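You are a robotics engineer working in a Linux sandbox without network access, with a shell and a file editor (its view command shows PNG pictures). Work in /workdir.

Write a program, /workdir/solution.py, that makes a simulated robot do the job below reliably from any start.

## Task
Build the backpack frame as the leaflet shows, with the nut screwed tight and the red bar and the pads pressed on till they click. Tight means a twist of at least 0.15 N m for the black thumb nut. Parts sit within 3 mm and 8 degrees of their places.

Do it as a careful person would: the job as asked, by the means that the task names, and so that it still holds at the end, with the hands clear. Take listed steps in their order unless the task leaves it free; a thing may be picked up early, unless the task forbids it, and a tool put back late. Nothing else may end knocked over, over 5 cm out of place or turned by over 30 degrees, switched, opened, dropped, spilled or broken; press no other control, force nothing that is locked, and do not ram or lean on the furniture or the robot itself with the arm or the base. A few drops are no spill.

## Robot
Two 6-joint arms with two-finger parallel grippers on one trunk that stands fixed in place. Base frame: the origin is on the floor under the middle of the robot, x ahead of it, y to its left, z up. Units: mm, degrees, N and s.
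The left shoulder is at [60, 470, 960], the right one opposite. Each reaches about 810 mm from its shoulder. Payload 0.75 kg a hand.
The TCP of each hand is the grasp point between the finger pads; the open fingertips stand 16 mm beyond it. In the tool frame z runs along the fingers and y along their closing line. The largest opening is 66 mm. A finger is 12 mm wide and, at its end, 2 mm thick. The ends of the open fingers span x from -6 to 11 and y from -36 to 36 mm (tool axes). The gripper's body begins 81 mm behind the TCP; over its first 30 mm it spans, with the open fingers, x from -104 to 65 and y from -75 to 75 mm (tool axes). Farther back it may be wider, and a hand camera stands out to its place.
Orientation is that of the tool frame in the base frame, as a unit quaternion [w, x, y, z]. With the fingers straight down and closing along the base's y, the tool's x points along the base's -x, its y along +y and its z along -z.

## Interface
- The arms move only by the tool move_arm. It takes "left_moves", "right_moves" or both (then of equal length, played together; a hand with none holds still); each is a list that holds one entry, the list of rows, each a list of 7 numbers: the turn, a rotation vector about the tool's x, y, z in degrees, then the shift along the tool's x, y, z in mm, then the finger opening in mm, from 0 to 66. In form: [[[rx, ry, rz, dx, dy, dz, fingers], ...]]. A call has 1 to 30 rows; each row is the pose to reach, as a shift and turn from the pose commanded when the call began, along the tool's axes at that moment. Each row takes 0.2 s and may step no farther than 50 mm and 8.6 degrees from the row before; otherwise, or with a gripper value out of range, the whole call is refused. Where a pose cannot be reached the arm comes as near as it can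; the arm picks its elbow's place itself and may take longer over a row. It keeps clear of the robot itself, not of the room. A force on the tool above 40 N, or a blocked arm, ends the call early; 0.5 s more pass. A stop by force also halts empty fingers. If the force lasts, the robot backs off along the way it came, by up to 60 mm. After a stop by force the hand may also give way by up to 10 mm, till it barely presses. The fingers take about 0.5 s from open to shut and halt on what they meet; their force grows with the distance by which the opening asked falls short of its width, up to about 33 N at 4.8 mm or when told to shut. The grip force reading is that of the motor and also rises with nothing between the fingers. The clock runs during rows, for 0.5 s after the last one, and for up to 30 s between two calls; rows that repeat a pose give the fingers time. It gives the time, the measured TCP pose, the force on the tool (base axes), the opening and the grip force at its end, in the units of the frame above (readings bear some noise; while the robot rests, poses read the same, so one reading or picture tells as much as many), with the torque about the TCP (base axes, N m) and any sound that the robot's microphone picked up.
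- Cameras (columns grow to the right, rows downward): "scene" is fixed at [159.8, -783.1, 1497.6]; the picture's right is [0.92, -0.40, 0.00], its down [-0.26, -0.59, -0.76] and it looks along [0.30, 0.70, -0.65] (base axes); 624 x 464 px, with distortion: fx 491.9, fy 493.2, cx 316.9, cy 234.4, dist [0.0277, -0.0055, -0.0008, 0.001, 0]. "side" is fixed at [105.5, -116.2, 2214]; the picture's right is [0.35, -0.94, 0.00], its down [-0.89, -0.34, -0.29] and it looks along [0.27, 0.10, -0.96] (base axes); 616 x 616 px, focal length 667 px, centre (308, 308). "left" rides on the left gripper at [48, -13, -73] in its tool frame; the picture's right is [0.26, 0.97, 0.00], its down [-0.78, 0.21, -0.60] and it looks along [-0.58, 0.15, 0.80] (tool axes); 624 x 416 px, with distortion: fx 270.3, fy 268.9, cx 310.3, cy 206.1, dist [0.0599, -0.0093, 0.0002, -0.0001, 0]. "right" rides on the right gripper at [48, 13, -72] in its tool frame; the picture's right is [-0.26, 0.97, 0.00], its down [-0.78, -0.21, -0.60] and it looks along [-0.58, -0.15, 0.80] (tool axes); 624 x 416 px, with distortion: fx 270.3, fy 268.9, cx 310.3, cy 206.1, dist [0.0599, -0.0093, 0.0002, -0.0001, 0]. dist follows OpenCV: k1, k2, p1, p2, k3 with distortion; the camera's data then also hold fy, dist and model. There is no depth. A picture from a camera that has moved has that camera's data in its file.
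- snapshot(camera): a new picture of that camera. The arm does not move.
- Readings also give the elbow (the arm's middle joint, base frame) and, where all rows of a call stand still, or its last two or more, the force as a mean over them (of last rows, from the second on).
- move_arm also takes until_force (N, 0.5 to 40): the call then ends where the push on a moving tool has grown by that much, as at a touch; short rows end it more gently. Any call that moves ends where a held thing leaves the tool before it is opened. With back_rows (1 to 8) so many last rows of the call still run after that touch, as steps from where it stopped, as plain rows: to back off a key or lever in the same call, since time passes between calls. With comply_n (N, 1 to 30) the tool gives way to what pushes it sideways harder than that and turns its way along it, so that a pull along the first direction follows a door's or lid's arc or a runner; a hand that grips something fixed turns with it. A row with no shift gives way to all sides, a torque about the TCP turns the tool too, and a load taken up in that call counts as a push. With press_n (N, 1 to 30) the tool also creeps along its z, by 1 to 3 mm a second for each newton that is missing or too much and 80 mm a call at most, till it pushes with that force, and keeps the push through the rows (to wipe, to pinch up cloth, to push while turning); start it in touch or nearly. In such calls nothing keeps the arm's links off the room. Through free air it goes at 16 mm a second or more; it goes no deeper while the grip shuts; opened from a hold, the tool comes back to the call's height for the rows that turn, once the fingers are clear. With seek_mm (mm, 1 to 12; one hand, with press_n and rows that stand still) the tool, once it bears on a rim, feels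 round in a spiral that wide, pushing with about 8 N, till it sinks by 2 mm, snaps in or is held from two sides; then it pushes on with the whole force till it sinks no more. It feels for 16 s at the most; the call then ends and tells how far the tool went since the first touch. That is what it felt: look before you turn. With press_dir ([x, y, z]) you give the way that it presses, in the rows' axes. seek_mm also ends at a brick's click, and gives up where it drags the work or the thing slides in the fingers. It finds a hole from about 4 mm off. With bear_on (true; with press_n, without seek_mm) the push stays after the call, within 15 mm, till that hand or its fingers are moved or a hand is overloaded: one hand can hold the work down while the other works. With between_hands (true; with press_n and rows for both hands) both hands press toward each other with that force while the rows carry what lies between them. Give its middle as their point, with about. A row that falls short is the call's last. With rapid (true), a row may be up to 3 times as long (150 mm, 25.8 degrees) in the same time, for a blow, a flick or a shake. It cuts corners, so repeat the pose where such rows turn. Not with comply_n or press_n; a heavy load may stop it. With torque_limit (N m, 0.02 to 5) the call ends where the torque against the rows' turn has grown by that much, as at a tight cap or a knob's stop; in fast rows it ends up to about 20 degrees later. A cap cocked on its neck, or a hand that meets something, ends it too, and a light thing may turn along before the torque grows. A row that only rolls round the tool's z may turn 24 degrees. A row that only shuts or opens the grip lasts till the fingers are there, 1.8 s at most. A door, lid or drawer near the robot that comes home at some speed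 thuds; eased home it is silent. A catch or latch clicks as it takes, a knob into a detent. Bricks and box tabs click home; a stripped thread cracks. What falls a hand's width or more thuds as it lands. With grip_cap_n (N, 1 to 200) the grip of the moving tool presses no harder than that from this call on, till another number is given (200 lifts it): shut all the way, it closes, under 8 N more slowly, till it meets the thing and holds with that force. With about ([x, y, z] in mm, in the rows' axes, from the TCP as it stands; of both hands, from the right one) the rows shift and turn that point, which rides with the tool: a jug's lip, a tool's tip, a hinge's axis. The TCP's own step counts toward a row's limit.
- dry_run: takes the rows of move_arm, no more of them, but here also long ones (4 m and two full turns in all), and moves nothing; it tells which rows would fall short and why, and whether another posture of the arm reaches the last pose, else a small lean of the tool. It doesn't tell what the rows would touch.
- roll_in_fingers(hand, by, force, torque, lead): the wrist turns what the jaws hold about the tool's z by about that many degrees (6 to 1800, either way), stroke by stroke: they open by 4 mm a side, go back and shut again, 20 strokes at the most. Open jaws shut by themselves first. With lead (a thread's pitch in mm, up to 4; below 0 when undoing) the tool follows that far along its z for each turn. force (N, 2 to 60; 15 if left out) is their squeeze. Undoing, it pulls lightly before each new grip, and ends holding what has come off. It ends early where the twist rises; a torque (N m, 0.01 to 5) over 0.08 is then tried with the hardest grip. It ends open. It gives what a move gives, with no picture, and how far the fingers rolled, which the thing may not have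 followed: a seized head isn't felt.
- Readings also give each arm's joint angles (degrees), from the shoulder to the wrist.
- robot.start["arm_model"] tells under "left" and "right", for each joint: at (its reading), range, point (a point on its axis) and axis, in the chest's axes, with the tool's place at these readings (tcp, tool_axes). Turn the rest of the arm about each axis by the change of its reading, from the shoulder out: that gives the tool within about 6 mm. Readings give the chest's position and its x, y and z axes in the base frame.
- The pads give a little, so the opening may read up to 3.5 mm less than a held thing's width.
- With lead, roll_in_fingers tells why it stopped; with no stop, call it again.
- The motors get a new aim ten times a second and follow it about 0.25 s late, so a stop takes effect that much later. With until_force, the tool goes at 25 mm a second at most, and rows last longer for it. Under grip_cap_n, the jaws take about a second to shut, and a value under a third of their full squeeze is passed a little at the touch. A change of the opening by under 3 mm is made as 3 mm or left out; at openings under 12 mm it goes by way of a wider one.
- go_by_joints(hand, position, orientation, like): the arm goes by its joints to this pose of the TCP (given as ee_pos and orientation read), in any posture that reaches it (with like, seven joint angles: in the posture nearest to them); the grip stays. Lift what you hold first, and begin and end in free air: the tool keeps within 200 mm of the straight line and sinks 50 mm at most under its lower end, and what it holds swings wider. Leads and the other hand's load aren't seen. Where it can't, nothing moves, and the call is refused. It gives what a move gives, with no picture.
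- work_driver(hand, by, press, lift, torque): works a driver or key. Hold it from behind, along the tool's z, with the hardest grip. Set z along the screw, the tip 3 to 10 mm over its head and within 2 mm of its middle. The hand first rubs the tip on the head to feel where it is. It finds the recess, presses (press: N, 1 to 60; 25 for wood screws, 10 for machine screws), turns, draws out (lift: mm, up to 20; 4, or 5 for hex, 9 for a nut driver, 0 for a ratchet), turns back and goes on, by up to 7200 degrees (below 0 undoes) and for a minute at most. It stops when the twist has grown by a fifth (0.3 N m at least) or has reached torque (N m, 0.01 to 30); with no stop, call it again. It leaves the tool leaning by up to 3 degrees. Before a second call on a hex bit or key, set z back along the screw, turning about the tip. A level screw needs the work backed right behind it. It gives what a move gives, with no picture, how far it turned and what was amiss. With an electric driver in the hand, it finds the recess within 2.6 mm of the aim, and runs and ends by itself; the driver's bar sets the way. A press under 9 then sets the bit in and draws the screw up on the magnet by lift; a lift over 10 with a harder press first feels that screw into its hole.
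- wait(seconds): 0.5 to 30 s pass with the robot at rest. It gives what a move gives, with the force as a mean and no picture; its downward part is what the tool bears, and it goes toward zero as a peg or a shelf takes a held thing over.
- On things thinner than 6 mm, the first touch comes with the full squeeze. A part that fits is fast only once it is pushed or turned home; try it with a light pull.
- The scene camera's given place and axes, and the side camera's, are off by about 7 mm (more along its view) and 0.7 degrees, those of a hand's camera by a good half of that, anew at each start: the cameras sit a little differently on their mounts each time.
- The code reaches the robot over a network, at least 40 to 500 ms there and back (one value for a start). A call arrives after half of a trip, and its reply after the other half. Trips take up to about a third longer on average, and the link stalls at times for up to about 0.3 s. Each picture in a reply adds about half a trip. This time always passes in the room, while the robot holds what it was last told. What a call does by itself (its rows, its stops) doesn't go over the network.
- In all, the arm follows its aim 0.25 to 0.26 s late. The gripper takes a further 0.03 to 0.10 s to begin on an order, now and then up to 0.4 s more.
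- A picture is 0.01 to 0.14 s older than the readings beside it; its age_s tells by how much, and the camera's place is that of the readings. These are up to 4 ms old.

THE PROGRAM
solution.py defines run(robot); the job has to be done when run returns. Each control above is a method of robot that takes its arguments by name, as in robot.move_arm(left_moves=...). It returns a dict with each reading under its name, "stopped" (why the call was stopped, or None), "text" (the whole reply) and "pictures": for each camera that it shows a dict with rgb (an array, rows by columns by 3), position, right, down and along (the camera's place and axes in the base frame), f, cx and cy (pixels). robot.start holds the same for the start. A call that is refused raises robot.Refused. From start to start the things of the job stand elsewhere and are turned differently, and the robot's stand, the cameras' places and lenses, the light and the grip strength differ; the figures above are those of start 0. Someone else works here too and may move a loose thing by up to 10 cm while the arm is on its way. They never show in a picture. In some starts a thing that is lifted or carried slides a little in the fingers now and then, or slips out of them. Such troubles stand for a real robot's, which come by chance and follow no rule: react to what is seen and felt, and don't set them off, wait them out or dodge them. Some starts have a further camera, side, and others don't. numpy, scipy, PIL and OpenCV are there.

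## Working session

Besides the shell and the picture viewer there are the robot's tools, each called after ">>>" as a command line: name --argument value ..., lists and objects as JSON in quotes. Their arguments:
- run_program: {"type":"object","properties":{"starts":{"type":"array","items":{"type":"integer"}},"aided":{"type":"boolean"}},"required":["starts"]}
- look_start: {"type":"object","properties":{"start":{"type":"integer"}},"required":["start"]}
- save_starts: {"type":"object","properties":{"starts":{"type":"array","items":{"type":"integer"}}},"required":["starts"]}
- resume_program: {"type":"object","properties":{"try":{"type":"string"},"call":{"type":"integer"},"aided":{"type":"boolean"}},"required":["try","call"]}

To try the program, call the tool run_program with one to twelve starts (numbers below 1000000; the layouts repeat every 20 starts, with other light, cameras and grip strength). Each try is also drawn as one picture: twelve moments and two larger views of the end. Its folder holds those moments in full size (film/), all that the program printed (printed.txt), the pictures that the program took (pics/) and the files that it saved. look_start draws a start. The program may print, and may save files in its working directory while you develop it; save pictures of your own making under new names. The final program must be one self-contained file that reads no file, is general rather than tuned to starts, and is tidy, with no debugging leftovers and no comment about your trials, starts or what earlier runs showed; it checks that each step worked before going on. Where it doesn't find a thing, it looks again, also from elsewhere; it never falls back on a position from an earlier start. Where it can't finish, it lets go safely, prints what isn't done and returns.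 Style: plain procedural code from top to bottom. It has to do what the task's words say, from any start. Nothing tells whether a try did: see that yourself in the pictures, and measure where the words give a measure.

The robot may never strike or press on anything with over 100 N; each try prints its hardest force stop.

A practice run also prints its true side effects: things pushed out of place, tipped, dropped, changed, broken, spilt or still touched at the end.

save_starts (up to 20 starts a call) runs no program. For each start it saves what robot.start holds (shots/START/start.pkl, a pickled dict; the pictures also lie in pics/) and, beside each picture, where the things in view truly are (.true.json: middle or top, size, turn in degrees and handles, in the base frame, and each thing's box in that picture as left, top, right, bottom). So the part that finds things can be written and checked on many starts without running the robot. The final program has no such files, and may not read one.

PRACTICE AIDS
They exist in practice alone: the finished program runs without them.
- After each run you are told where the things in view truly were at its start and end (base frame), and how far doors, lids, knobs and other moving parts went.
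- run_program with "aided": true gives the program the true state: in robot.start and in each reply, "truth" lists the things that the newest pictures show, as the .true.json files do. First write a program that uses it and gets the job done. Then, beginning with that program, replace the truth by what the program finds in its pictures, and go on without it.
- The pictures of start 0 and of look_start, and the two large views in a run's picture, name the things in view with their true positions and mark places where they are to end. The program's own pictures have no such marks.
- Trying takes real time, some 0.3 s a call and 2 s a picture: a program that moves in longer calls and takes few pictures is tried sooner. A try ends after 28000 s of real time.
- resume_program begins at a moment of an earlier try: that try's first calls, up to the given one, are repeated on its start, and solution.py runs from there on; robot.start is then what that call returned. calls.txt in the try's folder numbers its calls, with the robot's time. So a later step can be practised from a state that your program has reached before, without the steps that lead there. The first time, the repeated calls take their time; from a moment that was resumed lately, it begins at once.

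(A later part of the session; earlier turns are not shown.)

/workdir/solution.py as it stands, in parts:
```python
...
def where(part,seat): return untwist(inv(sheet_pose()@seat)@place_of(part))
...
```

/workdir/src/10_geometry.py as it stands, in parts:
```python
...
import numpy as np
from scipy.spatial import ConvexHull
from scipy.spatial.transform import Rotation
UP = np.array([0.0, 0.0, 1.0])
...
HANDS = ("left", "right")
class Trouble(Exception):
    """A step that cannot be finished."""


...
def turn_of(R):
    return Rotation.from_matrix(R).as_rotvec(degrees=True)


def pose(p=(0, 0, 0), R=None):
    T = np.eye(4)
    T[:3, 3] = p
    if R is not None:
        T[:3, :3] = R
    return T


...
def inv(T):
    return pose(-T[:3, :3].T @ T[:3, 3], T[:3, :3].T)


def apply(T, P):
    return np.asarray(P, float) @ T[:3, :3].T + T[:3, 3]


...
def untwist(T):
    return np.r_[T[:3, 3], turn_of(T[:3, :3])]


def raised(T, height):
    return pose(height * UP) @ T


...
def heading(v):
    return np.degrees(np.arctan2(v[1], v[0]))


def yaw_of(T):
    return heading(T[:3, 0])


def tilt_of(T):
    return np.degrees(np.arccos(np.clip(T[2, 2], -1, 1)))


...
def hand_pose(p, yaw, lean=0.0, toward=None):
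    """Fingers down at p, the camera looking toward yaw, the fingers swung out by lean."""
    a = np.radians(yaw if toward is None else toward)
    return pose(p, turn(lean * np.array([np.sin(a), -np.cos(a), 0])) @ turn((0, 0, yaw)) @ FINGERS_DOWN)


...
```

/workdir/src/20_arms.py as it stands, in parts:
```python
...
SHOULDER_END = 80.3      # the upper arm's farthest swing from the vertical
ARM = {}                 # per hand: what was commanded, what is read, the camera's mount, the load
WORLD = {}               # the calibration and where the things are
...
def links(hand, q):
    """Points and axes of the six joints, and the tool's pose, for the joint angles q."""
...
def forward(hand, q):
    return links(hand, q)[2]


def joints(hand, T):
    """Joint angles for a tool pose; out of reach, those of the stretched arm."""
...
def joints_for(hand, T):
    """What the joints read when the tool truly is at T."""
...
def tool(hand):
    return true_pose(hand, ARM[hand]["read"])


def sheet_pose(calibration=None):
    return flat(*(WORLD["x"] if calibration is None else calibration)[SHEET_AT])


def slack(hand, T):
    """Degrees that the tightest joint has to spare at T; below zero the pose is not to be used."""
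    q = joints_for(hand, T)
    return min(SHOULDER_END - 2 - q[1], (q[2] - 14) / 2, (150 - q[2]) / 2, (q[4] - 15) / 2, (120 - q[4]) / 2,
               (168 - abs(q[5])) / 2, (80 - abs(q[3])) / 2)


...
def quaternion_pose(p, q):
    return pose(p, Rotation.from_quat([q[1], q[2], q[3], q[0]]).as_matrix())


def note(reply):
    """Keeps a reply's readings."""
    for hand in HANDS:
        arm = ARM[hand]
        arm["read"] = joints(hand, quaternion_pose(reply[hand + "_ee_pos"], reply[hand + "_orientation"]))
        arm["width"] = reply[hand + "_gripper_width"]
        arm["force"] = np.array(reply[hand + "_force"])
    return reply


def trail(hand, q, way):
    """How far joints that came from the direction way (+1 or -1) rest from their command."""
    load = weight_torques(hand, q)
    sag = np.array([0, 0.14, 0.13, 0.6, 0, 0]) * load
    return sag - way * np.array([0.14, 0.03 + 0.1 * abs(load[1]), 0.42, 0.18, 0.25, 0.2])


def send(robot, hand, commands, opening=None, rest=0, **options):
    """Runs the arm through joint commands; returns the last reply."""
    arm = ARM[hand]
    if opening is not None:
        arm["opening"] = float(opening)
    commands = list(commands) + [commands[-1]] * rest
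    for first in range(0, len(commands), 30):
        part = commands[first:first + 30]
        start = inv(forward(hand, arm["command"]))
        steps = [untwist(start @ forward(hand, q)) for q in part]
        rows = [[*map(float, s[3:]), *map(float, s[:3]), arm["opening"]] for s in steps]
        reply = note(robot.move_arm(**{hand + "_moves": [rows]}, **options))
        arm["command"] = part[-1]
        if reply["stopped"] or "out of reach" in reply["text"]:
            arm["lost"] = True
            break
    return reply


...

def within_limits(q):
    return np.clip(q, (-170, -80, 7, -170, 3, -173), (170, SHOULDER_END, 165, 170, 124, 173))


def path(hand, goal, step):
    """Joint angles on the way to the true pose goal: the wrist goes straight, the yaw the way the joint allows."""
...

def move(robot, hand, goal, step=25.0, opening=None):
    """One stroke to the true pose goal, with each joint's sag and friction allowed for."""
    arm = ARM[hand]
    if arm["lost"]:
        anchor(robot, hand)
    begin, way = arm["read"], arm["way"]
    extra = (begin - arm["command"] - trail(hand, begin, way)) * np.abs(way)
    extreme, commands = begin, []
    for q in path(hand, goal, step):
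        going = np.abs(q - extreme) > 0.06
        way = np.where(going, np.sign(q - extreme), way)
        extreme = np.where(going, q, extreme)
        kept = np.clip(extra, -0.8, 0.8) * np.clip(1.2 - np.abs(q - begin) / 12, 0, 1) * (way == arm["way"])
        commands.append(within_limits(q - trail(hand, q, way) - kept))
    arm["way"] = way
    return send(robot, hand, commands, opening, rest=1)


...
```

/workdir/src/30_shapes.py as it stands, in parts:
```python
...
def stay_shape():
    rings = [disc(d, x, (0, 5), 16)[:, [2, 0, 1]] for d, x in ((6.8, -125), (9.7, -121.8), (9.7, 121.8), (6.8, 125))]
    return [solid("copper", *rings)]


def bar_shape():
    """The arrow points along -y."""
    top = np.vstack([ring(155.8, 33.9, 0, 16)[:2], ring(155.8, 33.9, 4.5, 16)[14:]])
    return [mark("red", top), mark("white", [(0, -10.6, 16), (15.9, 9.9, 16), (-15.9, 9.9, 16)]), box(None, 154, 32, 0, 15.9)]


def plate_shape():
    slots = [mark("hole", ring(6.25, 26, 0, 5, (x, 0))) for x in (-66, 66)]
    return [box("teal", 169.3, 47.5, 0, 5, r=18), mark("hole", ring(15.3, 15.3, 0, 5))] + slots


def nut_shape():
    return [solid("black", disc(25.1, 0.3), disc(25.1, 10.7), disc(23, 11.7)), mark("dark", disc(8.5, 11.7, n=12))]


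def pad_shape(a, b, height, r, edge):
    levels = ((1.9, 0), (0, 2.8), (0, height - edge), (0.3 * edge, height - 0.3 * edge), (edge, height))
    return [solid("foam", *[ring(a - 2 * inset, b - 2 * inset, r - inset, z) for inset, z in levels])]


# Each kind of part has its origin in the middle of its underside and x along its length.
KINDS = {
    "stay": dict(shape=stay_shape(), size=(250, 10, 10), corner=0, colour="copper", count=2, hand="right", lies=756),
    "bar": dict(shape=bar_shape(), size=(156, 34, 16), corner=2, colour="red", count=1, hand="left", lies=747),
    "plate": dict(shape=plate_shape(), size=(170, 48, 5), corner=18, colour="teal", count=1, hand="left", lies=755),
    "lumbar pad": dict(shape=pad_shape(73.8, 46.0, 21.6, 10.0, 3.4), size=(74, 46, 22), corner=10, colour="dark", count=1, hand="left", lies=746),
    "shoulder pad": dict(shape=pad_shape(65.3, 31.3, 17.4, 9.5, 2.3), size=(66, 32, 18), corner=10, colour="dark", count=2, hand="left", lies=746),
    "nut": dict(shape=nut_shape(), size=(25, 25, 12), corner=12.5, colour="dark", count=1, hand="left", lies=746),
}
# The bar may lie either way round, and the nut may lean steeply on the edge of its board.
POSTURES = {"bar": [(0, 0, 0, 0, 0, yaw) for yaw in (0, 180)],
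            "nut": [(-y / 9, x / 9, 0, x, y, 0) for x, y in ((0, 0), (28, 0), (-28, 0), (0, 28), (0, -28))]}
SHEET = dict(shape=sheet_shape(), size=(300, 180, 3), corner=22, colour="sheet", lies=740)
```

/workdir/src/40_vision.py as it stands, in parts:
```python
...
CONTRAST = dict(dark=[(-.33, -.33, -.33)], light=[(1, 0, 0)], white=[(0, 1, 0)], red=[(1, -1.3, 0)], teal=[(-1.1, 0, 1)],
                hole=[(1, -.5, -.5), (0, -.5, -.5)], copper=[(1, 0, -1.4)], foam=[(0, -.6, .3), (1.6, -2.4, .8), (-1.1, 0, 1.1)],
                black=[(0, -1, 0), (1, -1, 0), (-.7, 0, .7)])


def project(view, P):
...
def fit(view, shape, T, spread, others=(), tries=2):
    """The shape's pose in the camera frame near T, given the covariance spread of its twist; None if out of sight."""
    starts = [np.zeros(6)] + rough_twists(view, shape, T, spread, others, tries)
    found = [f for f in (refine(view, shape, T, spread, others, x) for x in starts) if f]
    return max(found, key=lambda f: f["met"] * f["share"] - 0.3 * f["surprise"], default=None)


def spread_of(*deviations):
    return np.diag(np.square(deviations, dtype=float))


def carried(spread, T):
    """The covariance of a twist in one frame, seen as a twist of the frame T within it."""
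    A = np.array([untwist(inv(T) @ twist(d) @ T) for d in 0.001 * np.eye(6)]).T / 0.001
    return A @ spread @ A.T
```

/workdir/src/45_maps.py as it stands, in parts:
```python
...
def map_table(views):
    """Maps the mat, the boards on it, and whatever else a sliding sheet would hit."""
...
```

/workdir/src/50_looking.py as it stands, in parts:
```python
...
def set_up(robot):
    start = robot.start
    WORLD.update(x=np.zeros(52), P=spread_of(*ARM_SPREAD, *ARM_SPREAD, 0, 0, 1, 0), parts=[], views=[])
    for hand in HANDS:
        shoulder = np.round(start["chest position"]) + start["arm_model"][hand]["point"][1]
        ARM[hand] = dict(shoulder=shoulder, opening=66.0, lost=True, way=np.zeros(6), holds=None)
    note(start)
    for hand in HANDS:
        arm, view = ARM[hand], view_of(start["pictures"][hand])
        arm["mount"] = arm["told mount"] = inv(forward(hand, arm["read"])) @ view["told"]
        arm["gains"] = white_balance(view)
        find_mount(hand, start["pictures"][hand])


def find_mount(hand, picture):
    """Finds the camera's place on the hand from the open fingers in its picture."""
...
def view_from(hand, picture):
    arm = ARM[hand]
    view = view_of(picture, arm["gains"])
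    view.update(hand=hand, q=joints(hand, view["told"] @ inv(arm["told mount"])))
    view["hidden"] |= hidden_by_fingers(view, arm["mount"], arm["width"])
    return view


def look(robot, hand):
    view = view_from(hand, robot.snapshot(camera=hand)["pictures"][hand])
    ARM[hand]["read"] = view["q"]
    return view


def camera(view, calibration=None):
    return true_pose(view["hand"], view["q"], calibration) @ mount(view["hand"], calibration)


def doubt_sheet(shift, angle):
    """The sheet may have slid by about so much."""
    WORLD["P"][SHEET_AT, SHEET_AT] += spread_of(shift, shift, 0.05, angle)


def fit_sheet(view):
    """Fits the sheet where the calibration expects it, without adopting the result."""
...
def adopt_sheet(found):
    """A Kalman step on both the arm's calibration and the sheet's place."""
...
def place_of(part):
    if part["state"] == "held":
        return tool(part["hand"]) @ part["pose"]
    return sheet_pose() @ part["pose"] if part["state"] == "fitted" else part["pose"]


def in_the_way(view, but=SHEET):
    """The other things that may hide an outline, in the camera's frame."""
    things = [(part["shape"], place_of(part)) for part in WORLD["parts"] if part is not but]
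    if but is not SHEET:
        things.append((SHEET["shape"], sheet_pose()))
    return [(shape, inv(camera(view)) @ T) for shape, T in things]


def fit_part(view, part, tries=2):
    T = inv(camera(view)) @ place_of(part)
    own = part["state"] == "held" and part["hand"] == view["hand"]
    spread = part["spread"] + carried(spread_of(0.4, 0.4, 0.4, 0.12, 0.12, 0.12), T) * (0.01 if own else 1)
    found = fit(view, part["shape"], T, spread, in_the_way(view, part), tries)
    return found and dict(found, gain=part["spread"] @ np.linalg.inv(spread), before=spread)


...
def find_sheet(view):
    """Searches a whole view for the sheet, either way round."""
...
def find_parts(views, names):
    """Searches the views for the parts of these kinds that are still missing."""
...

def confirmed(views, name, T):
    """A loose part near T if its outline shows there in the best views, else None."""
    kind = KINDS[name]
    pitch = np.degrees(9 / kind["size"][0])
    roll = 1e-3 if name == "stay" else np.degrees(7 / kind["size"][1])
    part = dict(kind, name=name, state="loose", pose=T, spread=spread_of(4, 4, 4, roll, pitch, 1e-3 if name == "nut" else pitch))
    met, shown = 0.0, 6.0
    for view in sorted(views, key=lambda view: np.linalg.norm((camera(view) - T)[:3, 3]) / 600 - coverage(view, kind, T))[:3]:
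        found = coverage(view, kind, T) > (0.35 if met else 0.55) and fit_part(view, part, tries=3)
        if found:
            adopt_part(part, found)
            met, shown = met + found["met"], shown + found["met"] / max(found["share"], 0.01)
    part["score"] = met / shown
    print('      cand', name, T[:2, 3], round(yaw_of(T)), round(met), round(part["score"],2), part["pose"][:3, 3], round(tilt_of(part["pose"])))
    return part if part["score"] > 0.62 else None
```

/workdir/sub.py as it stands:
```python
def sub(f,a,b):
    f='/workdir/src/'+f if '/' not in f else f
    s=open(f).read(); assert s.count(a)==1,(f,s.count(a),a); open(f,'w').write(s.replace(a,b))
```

```bash
cd /workdir && cp -r src src_old && python - <<'E'
from sub import sub
sub('10_geometry.py','''    """A step that cannot be finished."""
''','''    """The job cannot be finished."""


class Mishap(Exception):
    """A step went wrong and is worth another try."""
''')
sub('10_geometry.py','from scipy.spatial import ConvexHull','from scipy.sparse import coo_matrix, csgraph\nfrom scipy.spatial import ConvexHull')
s=open('src/20_arms.py').read()
a=s.index('def note(reply)'); b=s.index('def trail(')
s=s[:a]+'''def note(reply):
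    """Keeps a reply's readings."""
    for hand in HANDS:
        arm = ARM[hand]
        arm["read"] = joints(hand, quaternion_pose(reply[hand + "_ee_pos"], reply[hand + "_orientation"]))
        arm["width"] = reply[hand + "_gripper_width"]
        arm["torque"] = np.array(reply[hand + "_wrist_torque"])
    WORLD["heard"] += str(reply.get("heard") or "")


'''+s[b:]
a=s.index('def send('); b=s.index('def within_limits(')
s=s[:a]+'''def send(robot, hand, commands, opening=None, rest=1):
    """Runs the arm through joint commands."""
    arm = ARM[hand]
    if opening is not None:
        arm["opening"] = float(opening)
    commands = [within_limits(q) for q in list(commands) + [commands[-1]] * rest]
    for first in range(0, len(commands), 30):
        part = commands[first:first + 30]
        start = inv(forward(hand, arm["command"]))
        steps = [untwist(start @ forward(hand, q)) for q in part]
        rows = [[*map(float, s[3:]), *map(float, s[:3]), arm["opening"]] for s in steps]
        reply = robot.move_arm(**{hand + "_moves": [rows]})
        note(reply)
        arm.update(command=part[-1], lost=bool(reply["stopped"]) or "out of reach" in reply["text"])
        if arm["holds"] and arm["width"] < arm["holds"]["gripped"] - 4:
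            raise Mishap(f"the {arm['holds']['name']} slipped out of the fingers")
        if arm["lost"]:
            raise Mishap(f"the {hand} arm stopped short")


def anchor(robot, hand):
    """After a stop, gives the arm an absolute command where it stands, so that its command is known again."""
    arm = ARM[hand]
    if not arm["lost"]:
        return
    q = within_limits(arm["read"] - trail(hand, arm["read"], np.zeros(6)))
    T = forward(hand, q)
    x, y, z, w = Rotation.from_matrix(T[:3, :3]).as_quat()
    try:
        note(robot.go_by_joints(hand=hand, position=T[:3, 3].tolist(), orientation=[w, x, y, z]))
    except robot.Refused:
        q = arm["read"]
    arm.update(command=q, way=np.zeros(6), lost=False)


'''+s[b:]
a=s.index('def move(')
s=s[:a]+'''def follow(robot, hand, angles, opening=None):
    """Leads the joints through these readings, with each joint's sag and friction allowed for."""
    arm = ARM[hand]
    begin, way = arm["read"], arm["way"]
    extra = (begin - arm["command"] - trail(hand, begin, way)) * np.abs(way)
    extreme, commands = begin, []
    for q in angles:
        going = np.abs(q - extreme) > 0.06
        way = np.where(going, np.sign(q - extreme), way)
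        extreme = np.where(going, q, extreme)
        kept = np.clip(extra, -0.8, 0.8) * np.clip(1.2 - np.abs(q - begin) / 12, 0, 1) * (way == arm["way"])
        commands.append(q - trail(hand, q, way) - kept)
    arm["way"] = way
    send(robot, hand, commands, opening)


def move(robot, hand, goal, step=25.0, opening=None):
    anchor(robot, hand)
    follow(robot, hand, path(hand, goal, step), opening)


def miss_of(hand, goal, point=(0, 0, 0), onward=-UP):
    """How far a point of the tool is from where it should be, across and along onward, and the turn in degrees."""
    now = tool(hand)
    d = apply(now, point) - apply(goal, point)
    return np.linalg.norm(np.cross(d, onward)), d @ onward, np.linalg.norm(turn_of(now[:3, :3] @ goal[:3, :3].T))


def settle(robot, hand, goal, side=0.8, point=(0, 0, 0), onward=-UP, opening=None):
    """Runs up to a near goal again and again, every joint from the side it will go on from, till it is met."""
    arm = ARM[hand]
    anchor(robot, hand)
    q, back = joints_for(hand, goal), joints_for(hand, pose(-7 * onward) @ goal)
    if np.abs(back - arm["read"]).max() > 4:
        move(robot, hand, pose(-7 * onward) @ goal, 8, opening)
    way = np.where(q >= back, 1.0, -1.0)
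    back -= way * np.array([0.2, 0.2, 0.3, 0.4, 0.4, 0.4])
    behind = trail(hand, q, way)
    for stroke in range(8):
        send(robot, hand, [back - trail(hand, q, -way)] * 2 + list(np.linspace(back, q, 4) - behind), opening)
        arm["way"] = way
        across, along, angle = miss_of(hand, goal, point, onward)
        if across < side + 0.08 * stroke and abs(along) < 1.2 and angle < 0.8:
            return
        behind += (arm["read"] - q) * (0.8 if stroke == 0 else 0.35)


def go_on(robot, hand, start, goal, step=3.0):
    """Carries a settled command on from start to goal; as no joint turns back, the tool keeps its line."""
    change = joints_for(hand, goal) - joints_for(hand, start)
    count = int(np.linalg.norm((goal - start)[:3, 3]) / step) + 1
    send(robot, hand, ARM[hand]["command"] + np.outer(np.arange(1, count + 1) / count, change))


def bearing_down(hand, force):
    """What to add to the joint commands so that the soft arm presses straight down with this force."""
    points, axes, T = links(hand, ARM[hand]["read"])
    return JOINT_GIVE * (np.cross(axes, T[:3, 3] - points) @ (-force * UP)) / 1000


def set_fingers(robot, hand, opening):
    anchor(robot, hand)
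    send(robot, hand, [ARM[hand]["command"]], opening)
    return ARM[hand]["width"]
'''
s=s.replace('ARM = {} ','JOINT_GIVE = np.array([0.145, 0.145, 0.14, 0.6, 0.6, 0.6])     # degrees per N m\nARM = {} ')
open('src/20_arms.py','w').write(s+'\n')

# shapes
s=open('src/30_shapes.py').read()
a=s.index('# Each kind of part'); b=s.index('# The bar may lie')
s=s[:a]+'''# Each kind of part has its origin in the middle of its underside and x along its length.
# lies: the usual height of the underside; tips: how far above the underside the fingertips take it.
KINDS = {
    "stay": dict(shape=stay_shape(), size=(250, 10, 10), corner=0, colour="copper", count=2, hand="right", lies=756, tips=1.5),
    "bar": dict(shape=bar_shape(), size=(156, 34, 16), corner=2, colour="red", count=1, hand="left", lies=747, tips=5),
    "plate": dict(shape=plate_shape(), size=(170, 48, 5), corner=18, colour="teal", count=1, hand="left", lies=755, tips=-3),
    "lumbar pad": dict(shape=pad_shape(73.8, 46.0, 21.6, 10.0, 3.4), size=(74, 46, 22), corner=10, colour="dark", count=1,
                       hand="left", lies=747, tips=6),
    "shoulder pad": dict(shape=pad_shape(65.3, 31.3, 17.4, 9.5, 2.3), size=(66, 32, 18), corner=10, colour="dark", count=2,
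                         hand="left", lies=747, tips=5),
    "nut": dict(shape=nut_shape(), size=(25, 25, 12), corner=12.5, colour="dark", count=1, hand="left", lies=746, tips=3.5),
}
# The turn of a round part about its own axis cannot be seen.
UNSEEN_TURN = {"stay": 3, "nut": 5}
'''+s[b:]
open('src/30_shapes.py','w').write(s)

sub('40_vision.py','''(1, -1, 0), (-.7, 0, .7)])
''','''(1, -1, 0), (-.7, 0, .7)])
CONTRAST["near foam"] = CONTRAST["foam"] + [(-.6, -.6, -.6), (.6, .6, .6)]     # close up, the fuzzy rim may be the lighter side
''')
sub('50_looking.py','parts=[], views=[])','parts=[], views=[], heard="")')
sub('50_looking.py','''    T = inv(camera(view)) @ place_of(part)
    own = part["state"] == "held" and part["hand"] == view["hand"]
    spread = part["spread"] + carried(spread_of(0.4, 0.4, 0.4, 0.12, 0.12, 0.12), T) * (0.01 if own else 1)
    found = fit(view, part["shape"], T, spread, in_the_way(view, part), tries)
    return found and dict(found, gain=part["spread"] @ np.linalg.inv(spread), before=spread)
''','''    """Fits a part where it is expected, without adopting the result."""
    T, shape = inv(camera(view)) @ place_of(part), part["shape"]
    if part["state"] != "loose" and shape[0]["look"] == "foam":
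        shape = [dict(shape[0], look="near foam")]
    seen = np.arange(6) != UNSEEN_TURN.get(part["name"])
    part["spread"] = part["spread"] * np.outer(seen, seen)
    own = part["state"] == "held" and part["hand"] == view["hand"]
    spread = part["spread"] + carried(spread_of(0.4, 0.4, 0.4, 0.12, 0.12, 0.12), T) * (0.01 if own else 1)
    found = fit(view, shape, T, spread, in_the_way(view, part), tries)
    return found and dict(found, gain=part["spread"] @ np.linalg.inv(spread), before=spread)
''')
sub('50_looking.py','def fit_part(view, part, tries=2)','def fit_part(view, part, tries=3)')
sub('50_looking.py','''    pitch = np.degrees(9 / kind["size"][0])
    roll = 1e-3 if name == "stay" else np.degrees(7 / kind["size"][1])
    part = dict(kind, name=name, state="loose", pose=T, spread=spread_of(4, 4, 4, roll, pitch, 1e-3 if name == "nut" else pitch))
''','''    part = dict(kind, name=name, state="loose", pose=T, spread=loosely(kind, 4))
''')
sub('50_looking.py','fit_part(view, part, tries=3)\n        if found','fit_part(view, part)\n        if found')
sub('50_looking.py','''    print('      cand', name, T[:2, 3], round(yaw_of(T)), round(met), round(part["score"],2), part["pose"][:3, 3], round(tilt_of(part["pose"])))
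''','')
sub('50_looking.py','def confirmed(','''def loosely(kind, doubt):
    """The spread of a part whose rim may be off by about so much anywhere."""
    pitch, roll = np.degrees(np.array([2.25, 1.75]) * doubt / kind["size"][:2])
    return spread_of(doubt, doubt, doubt, roll, pitch, pitch)


def confirmed(''')
E
cat > src/60_survey.py <<'E'
# ---------------------------------------------------------------- getting about and looking round

CLEAR = 825.0     # the height at which empty fingers pass over everything on the table
CARRIED = 790.0   # the same for the underside of a part, kept low in case it slips out


def lowest(part):
    return min(apply(place_of(part), piece["V"])[:, 2].min() for piece in part["shape"])


def passing_height(hand):
    part = ARM[hand]["holds"]
    return CLEAR if part is None else CARRIED + max(tool(hand)[2, 3] - lowest(part), 18)


def rise(robot, hand):
    now, clear = tool(hand), passing_height(hand)
    if now[2, 3] < clear - 3:
        move(robot, hand, raised(now, clear - now[2, 3]), 10)


def travel(robot, hand, goal, opening=None):
    """Up, across and down to goal."""
    clear = passing_height(hand)
    if np.linalg.norm((goal - tool(hand))[:2, 3]) > 15 or miss_of(hand, goal)[2] > 10:
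        rise(robot, hand)
        if goal[2, 3] < clear - 3:
            move(robot, hand, raised(goal, clear - goal[2, 3]), opening=opening)
    move(robot, hand, goal, 25 if goal[2, 3] > clear - 3 else 10, opening)


def bearing(hand, p):
    return heading(np.subtract(p[:2], ARM[hand]["shoulder"][:2]))


def vantage(hand, target, distance, yaw, lean=0):
    """A pose from which the camera sees target just beyond the fingertips, leaning out as far as the reach needs."""
    for out in range(lean, 61, 5):
        T = hand_pose((0, 0, 0), yaw, out, bearing(hand, target))
        T[:3, 3] = target - T[:3, :3] @ (48 - 0.25 * distance, 0, distance - 73)
        T[:3, 3] = np.maximum(T[:3, 3], (290, -np.inf, CLEAR - 10 + max(out - 25, 0)))
        if slack(hand, T) > 1:
            return T
    return None


def look_at(robot, hand, target, distance, yaw, lean=0):
    """A view of target with open fingers, or None if the arm has no place for it."""
    T = vantage(hand, np.asarray(target, float), distance, yaw, lean)
    if T is None:
        return None
    try:
        travel(robot, hand, T, opening=66)
    except Mishap:
        return None
    return look(robot, hand)


def park(robot, hand):
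    goal = hand_pose((380, ARM[hand]["shoulder"][1] * 0.85, 930), 0)
    if np.linalg.norm((goal - tool(hand))[:3, 3]) > 20:
        travel(robot, hand, goal)


def see_sheet(view, shift=0.5):
    """Updates the sheet, which may have slid by about shift, from a view."""
    if view is None:
        return False
    for doubt in (shift, shift + 12):
        before = WORLD["P"].copy()
        doubt_sheet(doubt, doubt / 2)
        if adopt_sheet(fit_sheet(view)):
            return True
        WORLD["P"] = before
    return False


def search_sheet(robot, hand):
    """Looks for the sheet from higher up, in widening circles."""
    middle = sheet_pose()[:3, 3] if WORLD["x"][50] else np.array([500, 0, TABLE])
    side = 1 if hand == "left" else -1
    for x, y, yaw in ((0, 0, 10), (0, 0, 60), (0, -130, 10), (0, 130, 10), (-100, 0, -20), (100, 0, 30)):
        view = look_at(robot, hand, middle + (x, y, 0), 320, -side * yaw)
        if view and (WORLD["x"][50] and see_sheet(view) or find_sheet(view)):
            return
    raise Trouble("the frame sheet was not found")


def calibrate(robot, hand):
    """Looks at the sheet from several sides, which calibrates this arm."""
    side = 1 if hand == "left" else -1
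    good = 0
    for k, (along, across, distance, yaw, lean) in enumerate((
            (40, -30, 290, 45, 0), (20, -90, 230, -10, 0), (60, 0, 170, -65, 5), (0, 20, 190, 20, 25), (80, -20, 160, 95, 0),
            (0, 0, 260, -30, 10), (40, 0, 220, 60, 15))):
        target = sheet_pose()[:3, 3] + (across, side * along, 0)
        view = look_at(robot, hand, target, distance, bearing(hand, target) + side * yaw, lean)
        if view and k == 0:
            find_mount(hand, view)
        if view and (adopt_sheet(fit_sheet(view)) or find_sheet(view)):
            WORLD["views"].append(view)
            good += 1
        if good == 5:
            return
    if good < 3:
        raise Trouble(f"the {hand} camera does not make out the frame sheet")


def lacking(names):
    return [name for name in names if sum(part["name"] == name for part in WORLD["parts"]) < KINDS[name]["count"]]


def survey(robot, hand, names, near=None):
    """Looks round the point near, then over this hand's side of the table, till these parts are found; returns the views."""
    side = 1 if hand == "left" else -1
    rounds = [(WORLD["home"], spots) for spots in (
        ((60, 290, 0), (-40, 290, 0), (-150, 290, 0), (-60, 330, -70)), ((-120, 150, -60), (-100, 420, 0), (60, 200, -70), (60, 430, 40)),
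        ((-130, 0, -30), (0, 0, 0), (130, 100, 0), (0, 300, -90), (-160, 300, 90)))]
    if near is not None:
        rounds = [(near, ((0, 0, 0), (-40, 0, -70))), (near, ((-90, 0, 0), (0, -80, 0), (0, 90, -60), (70, 0, 30)))] + rounds
    views = []
    for middle, spots in rounds:
        for x, y, yaw in spots:
            target = (middle[0] + x, middle[1] + side * y, TABLE + 3)
            views += filter(None, [look_at(robot, hand, target, 290 if middle is WORLD["home"] else 240, side * yaw)])
        if views:
            find_parts(views, names)
        if not lacking(names):
            return views
    raise Trouble("not found: " + ", ".join(lacking(names)))


def look_round(robot):
    """Calibrates both arms, finds all parts and maps the table."""
    set_up(robot)
    seen = any(find_sheet(view_from(hand, robot.start["pictures"][hand])) for hand in ("right", "left"))
    park(robot, "left")
    if not seen:
        search_sheet(robot, "right")
    for hand in ("right", "left"):
        calibrate(robot, hand)
        WORLD["home"] = WORLD["x"][[48, 49, 51]]
        WORLD["views"] += survey(robot, hand, [name for name in KINDS if KINDS[name]["hand"] == hand])
        if hand == "right":
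            park(robot, hand)
    map_table(WORLD.pop("views"))


E
grep -n "def main" -A22 runs/010_start15/solution.py
```

```text
983:def main(robot):
984-    set_up(robot); first_find_sheet(robot); print(WORLD['x'][SHEET_AT])
985-    park(robot,'left')
986-    calibrate(robot,'right'); print(WORLD['x'][SHEET_AT])
987-    survey(robot,'right'); park(robot,'right')
988-    calibrate(robot,'left'); print(WORLD['x'][SHEET_AT])
989-    survey(robot,'left')
990-    for p in WORLD['parts']: print(p['name'],p['pose'][:3,3],round(yaw_of(p['pose'])),round(tilt_of(p['pose'])),round(p['score'],2))
991-    print(WORLD['x'][:24],WORLD['x'][24:48],sep='\n')
992-    check(robot,'surveyed')
```

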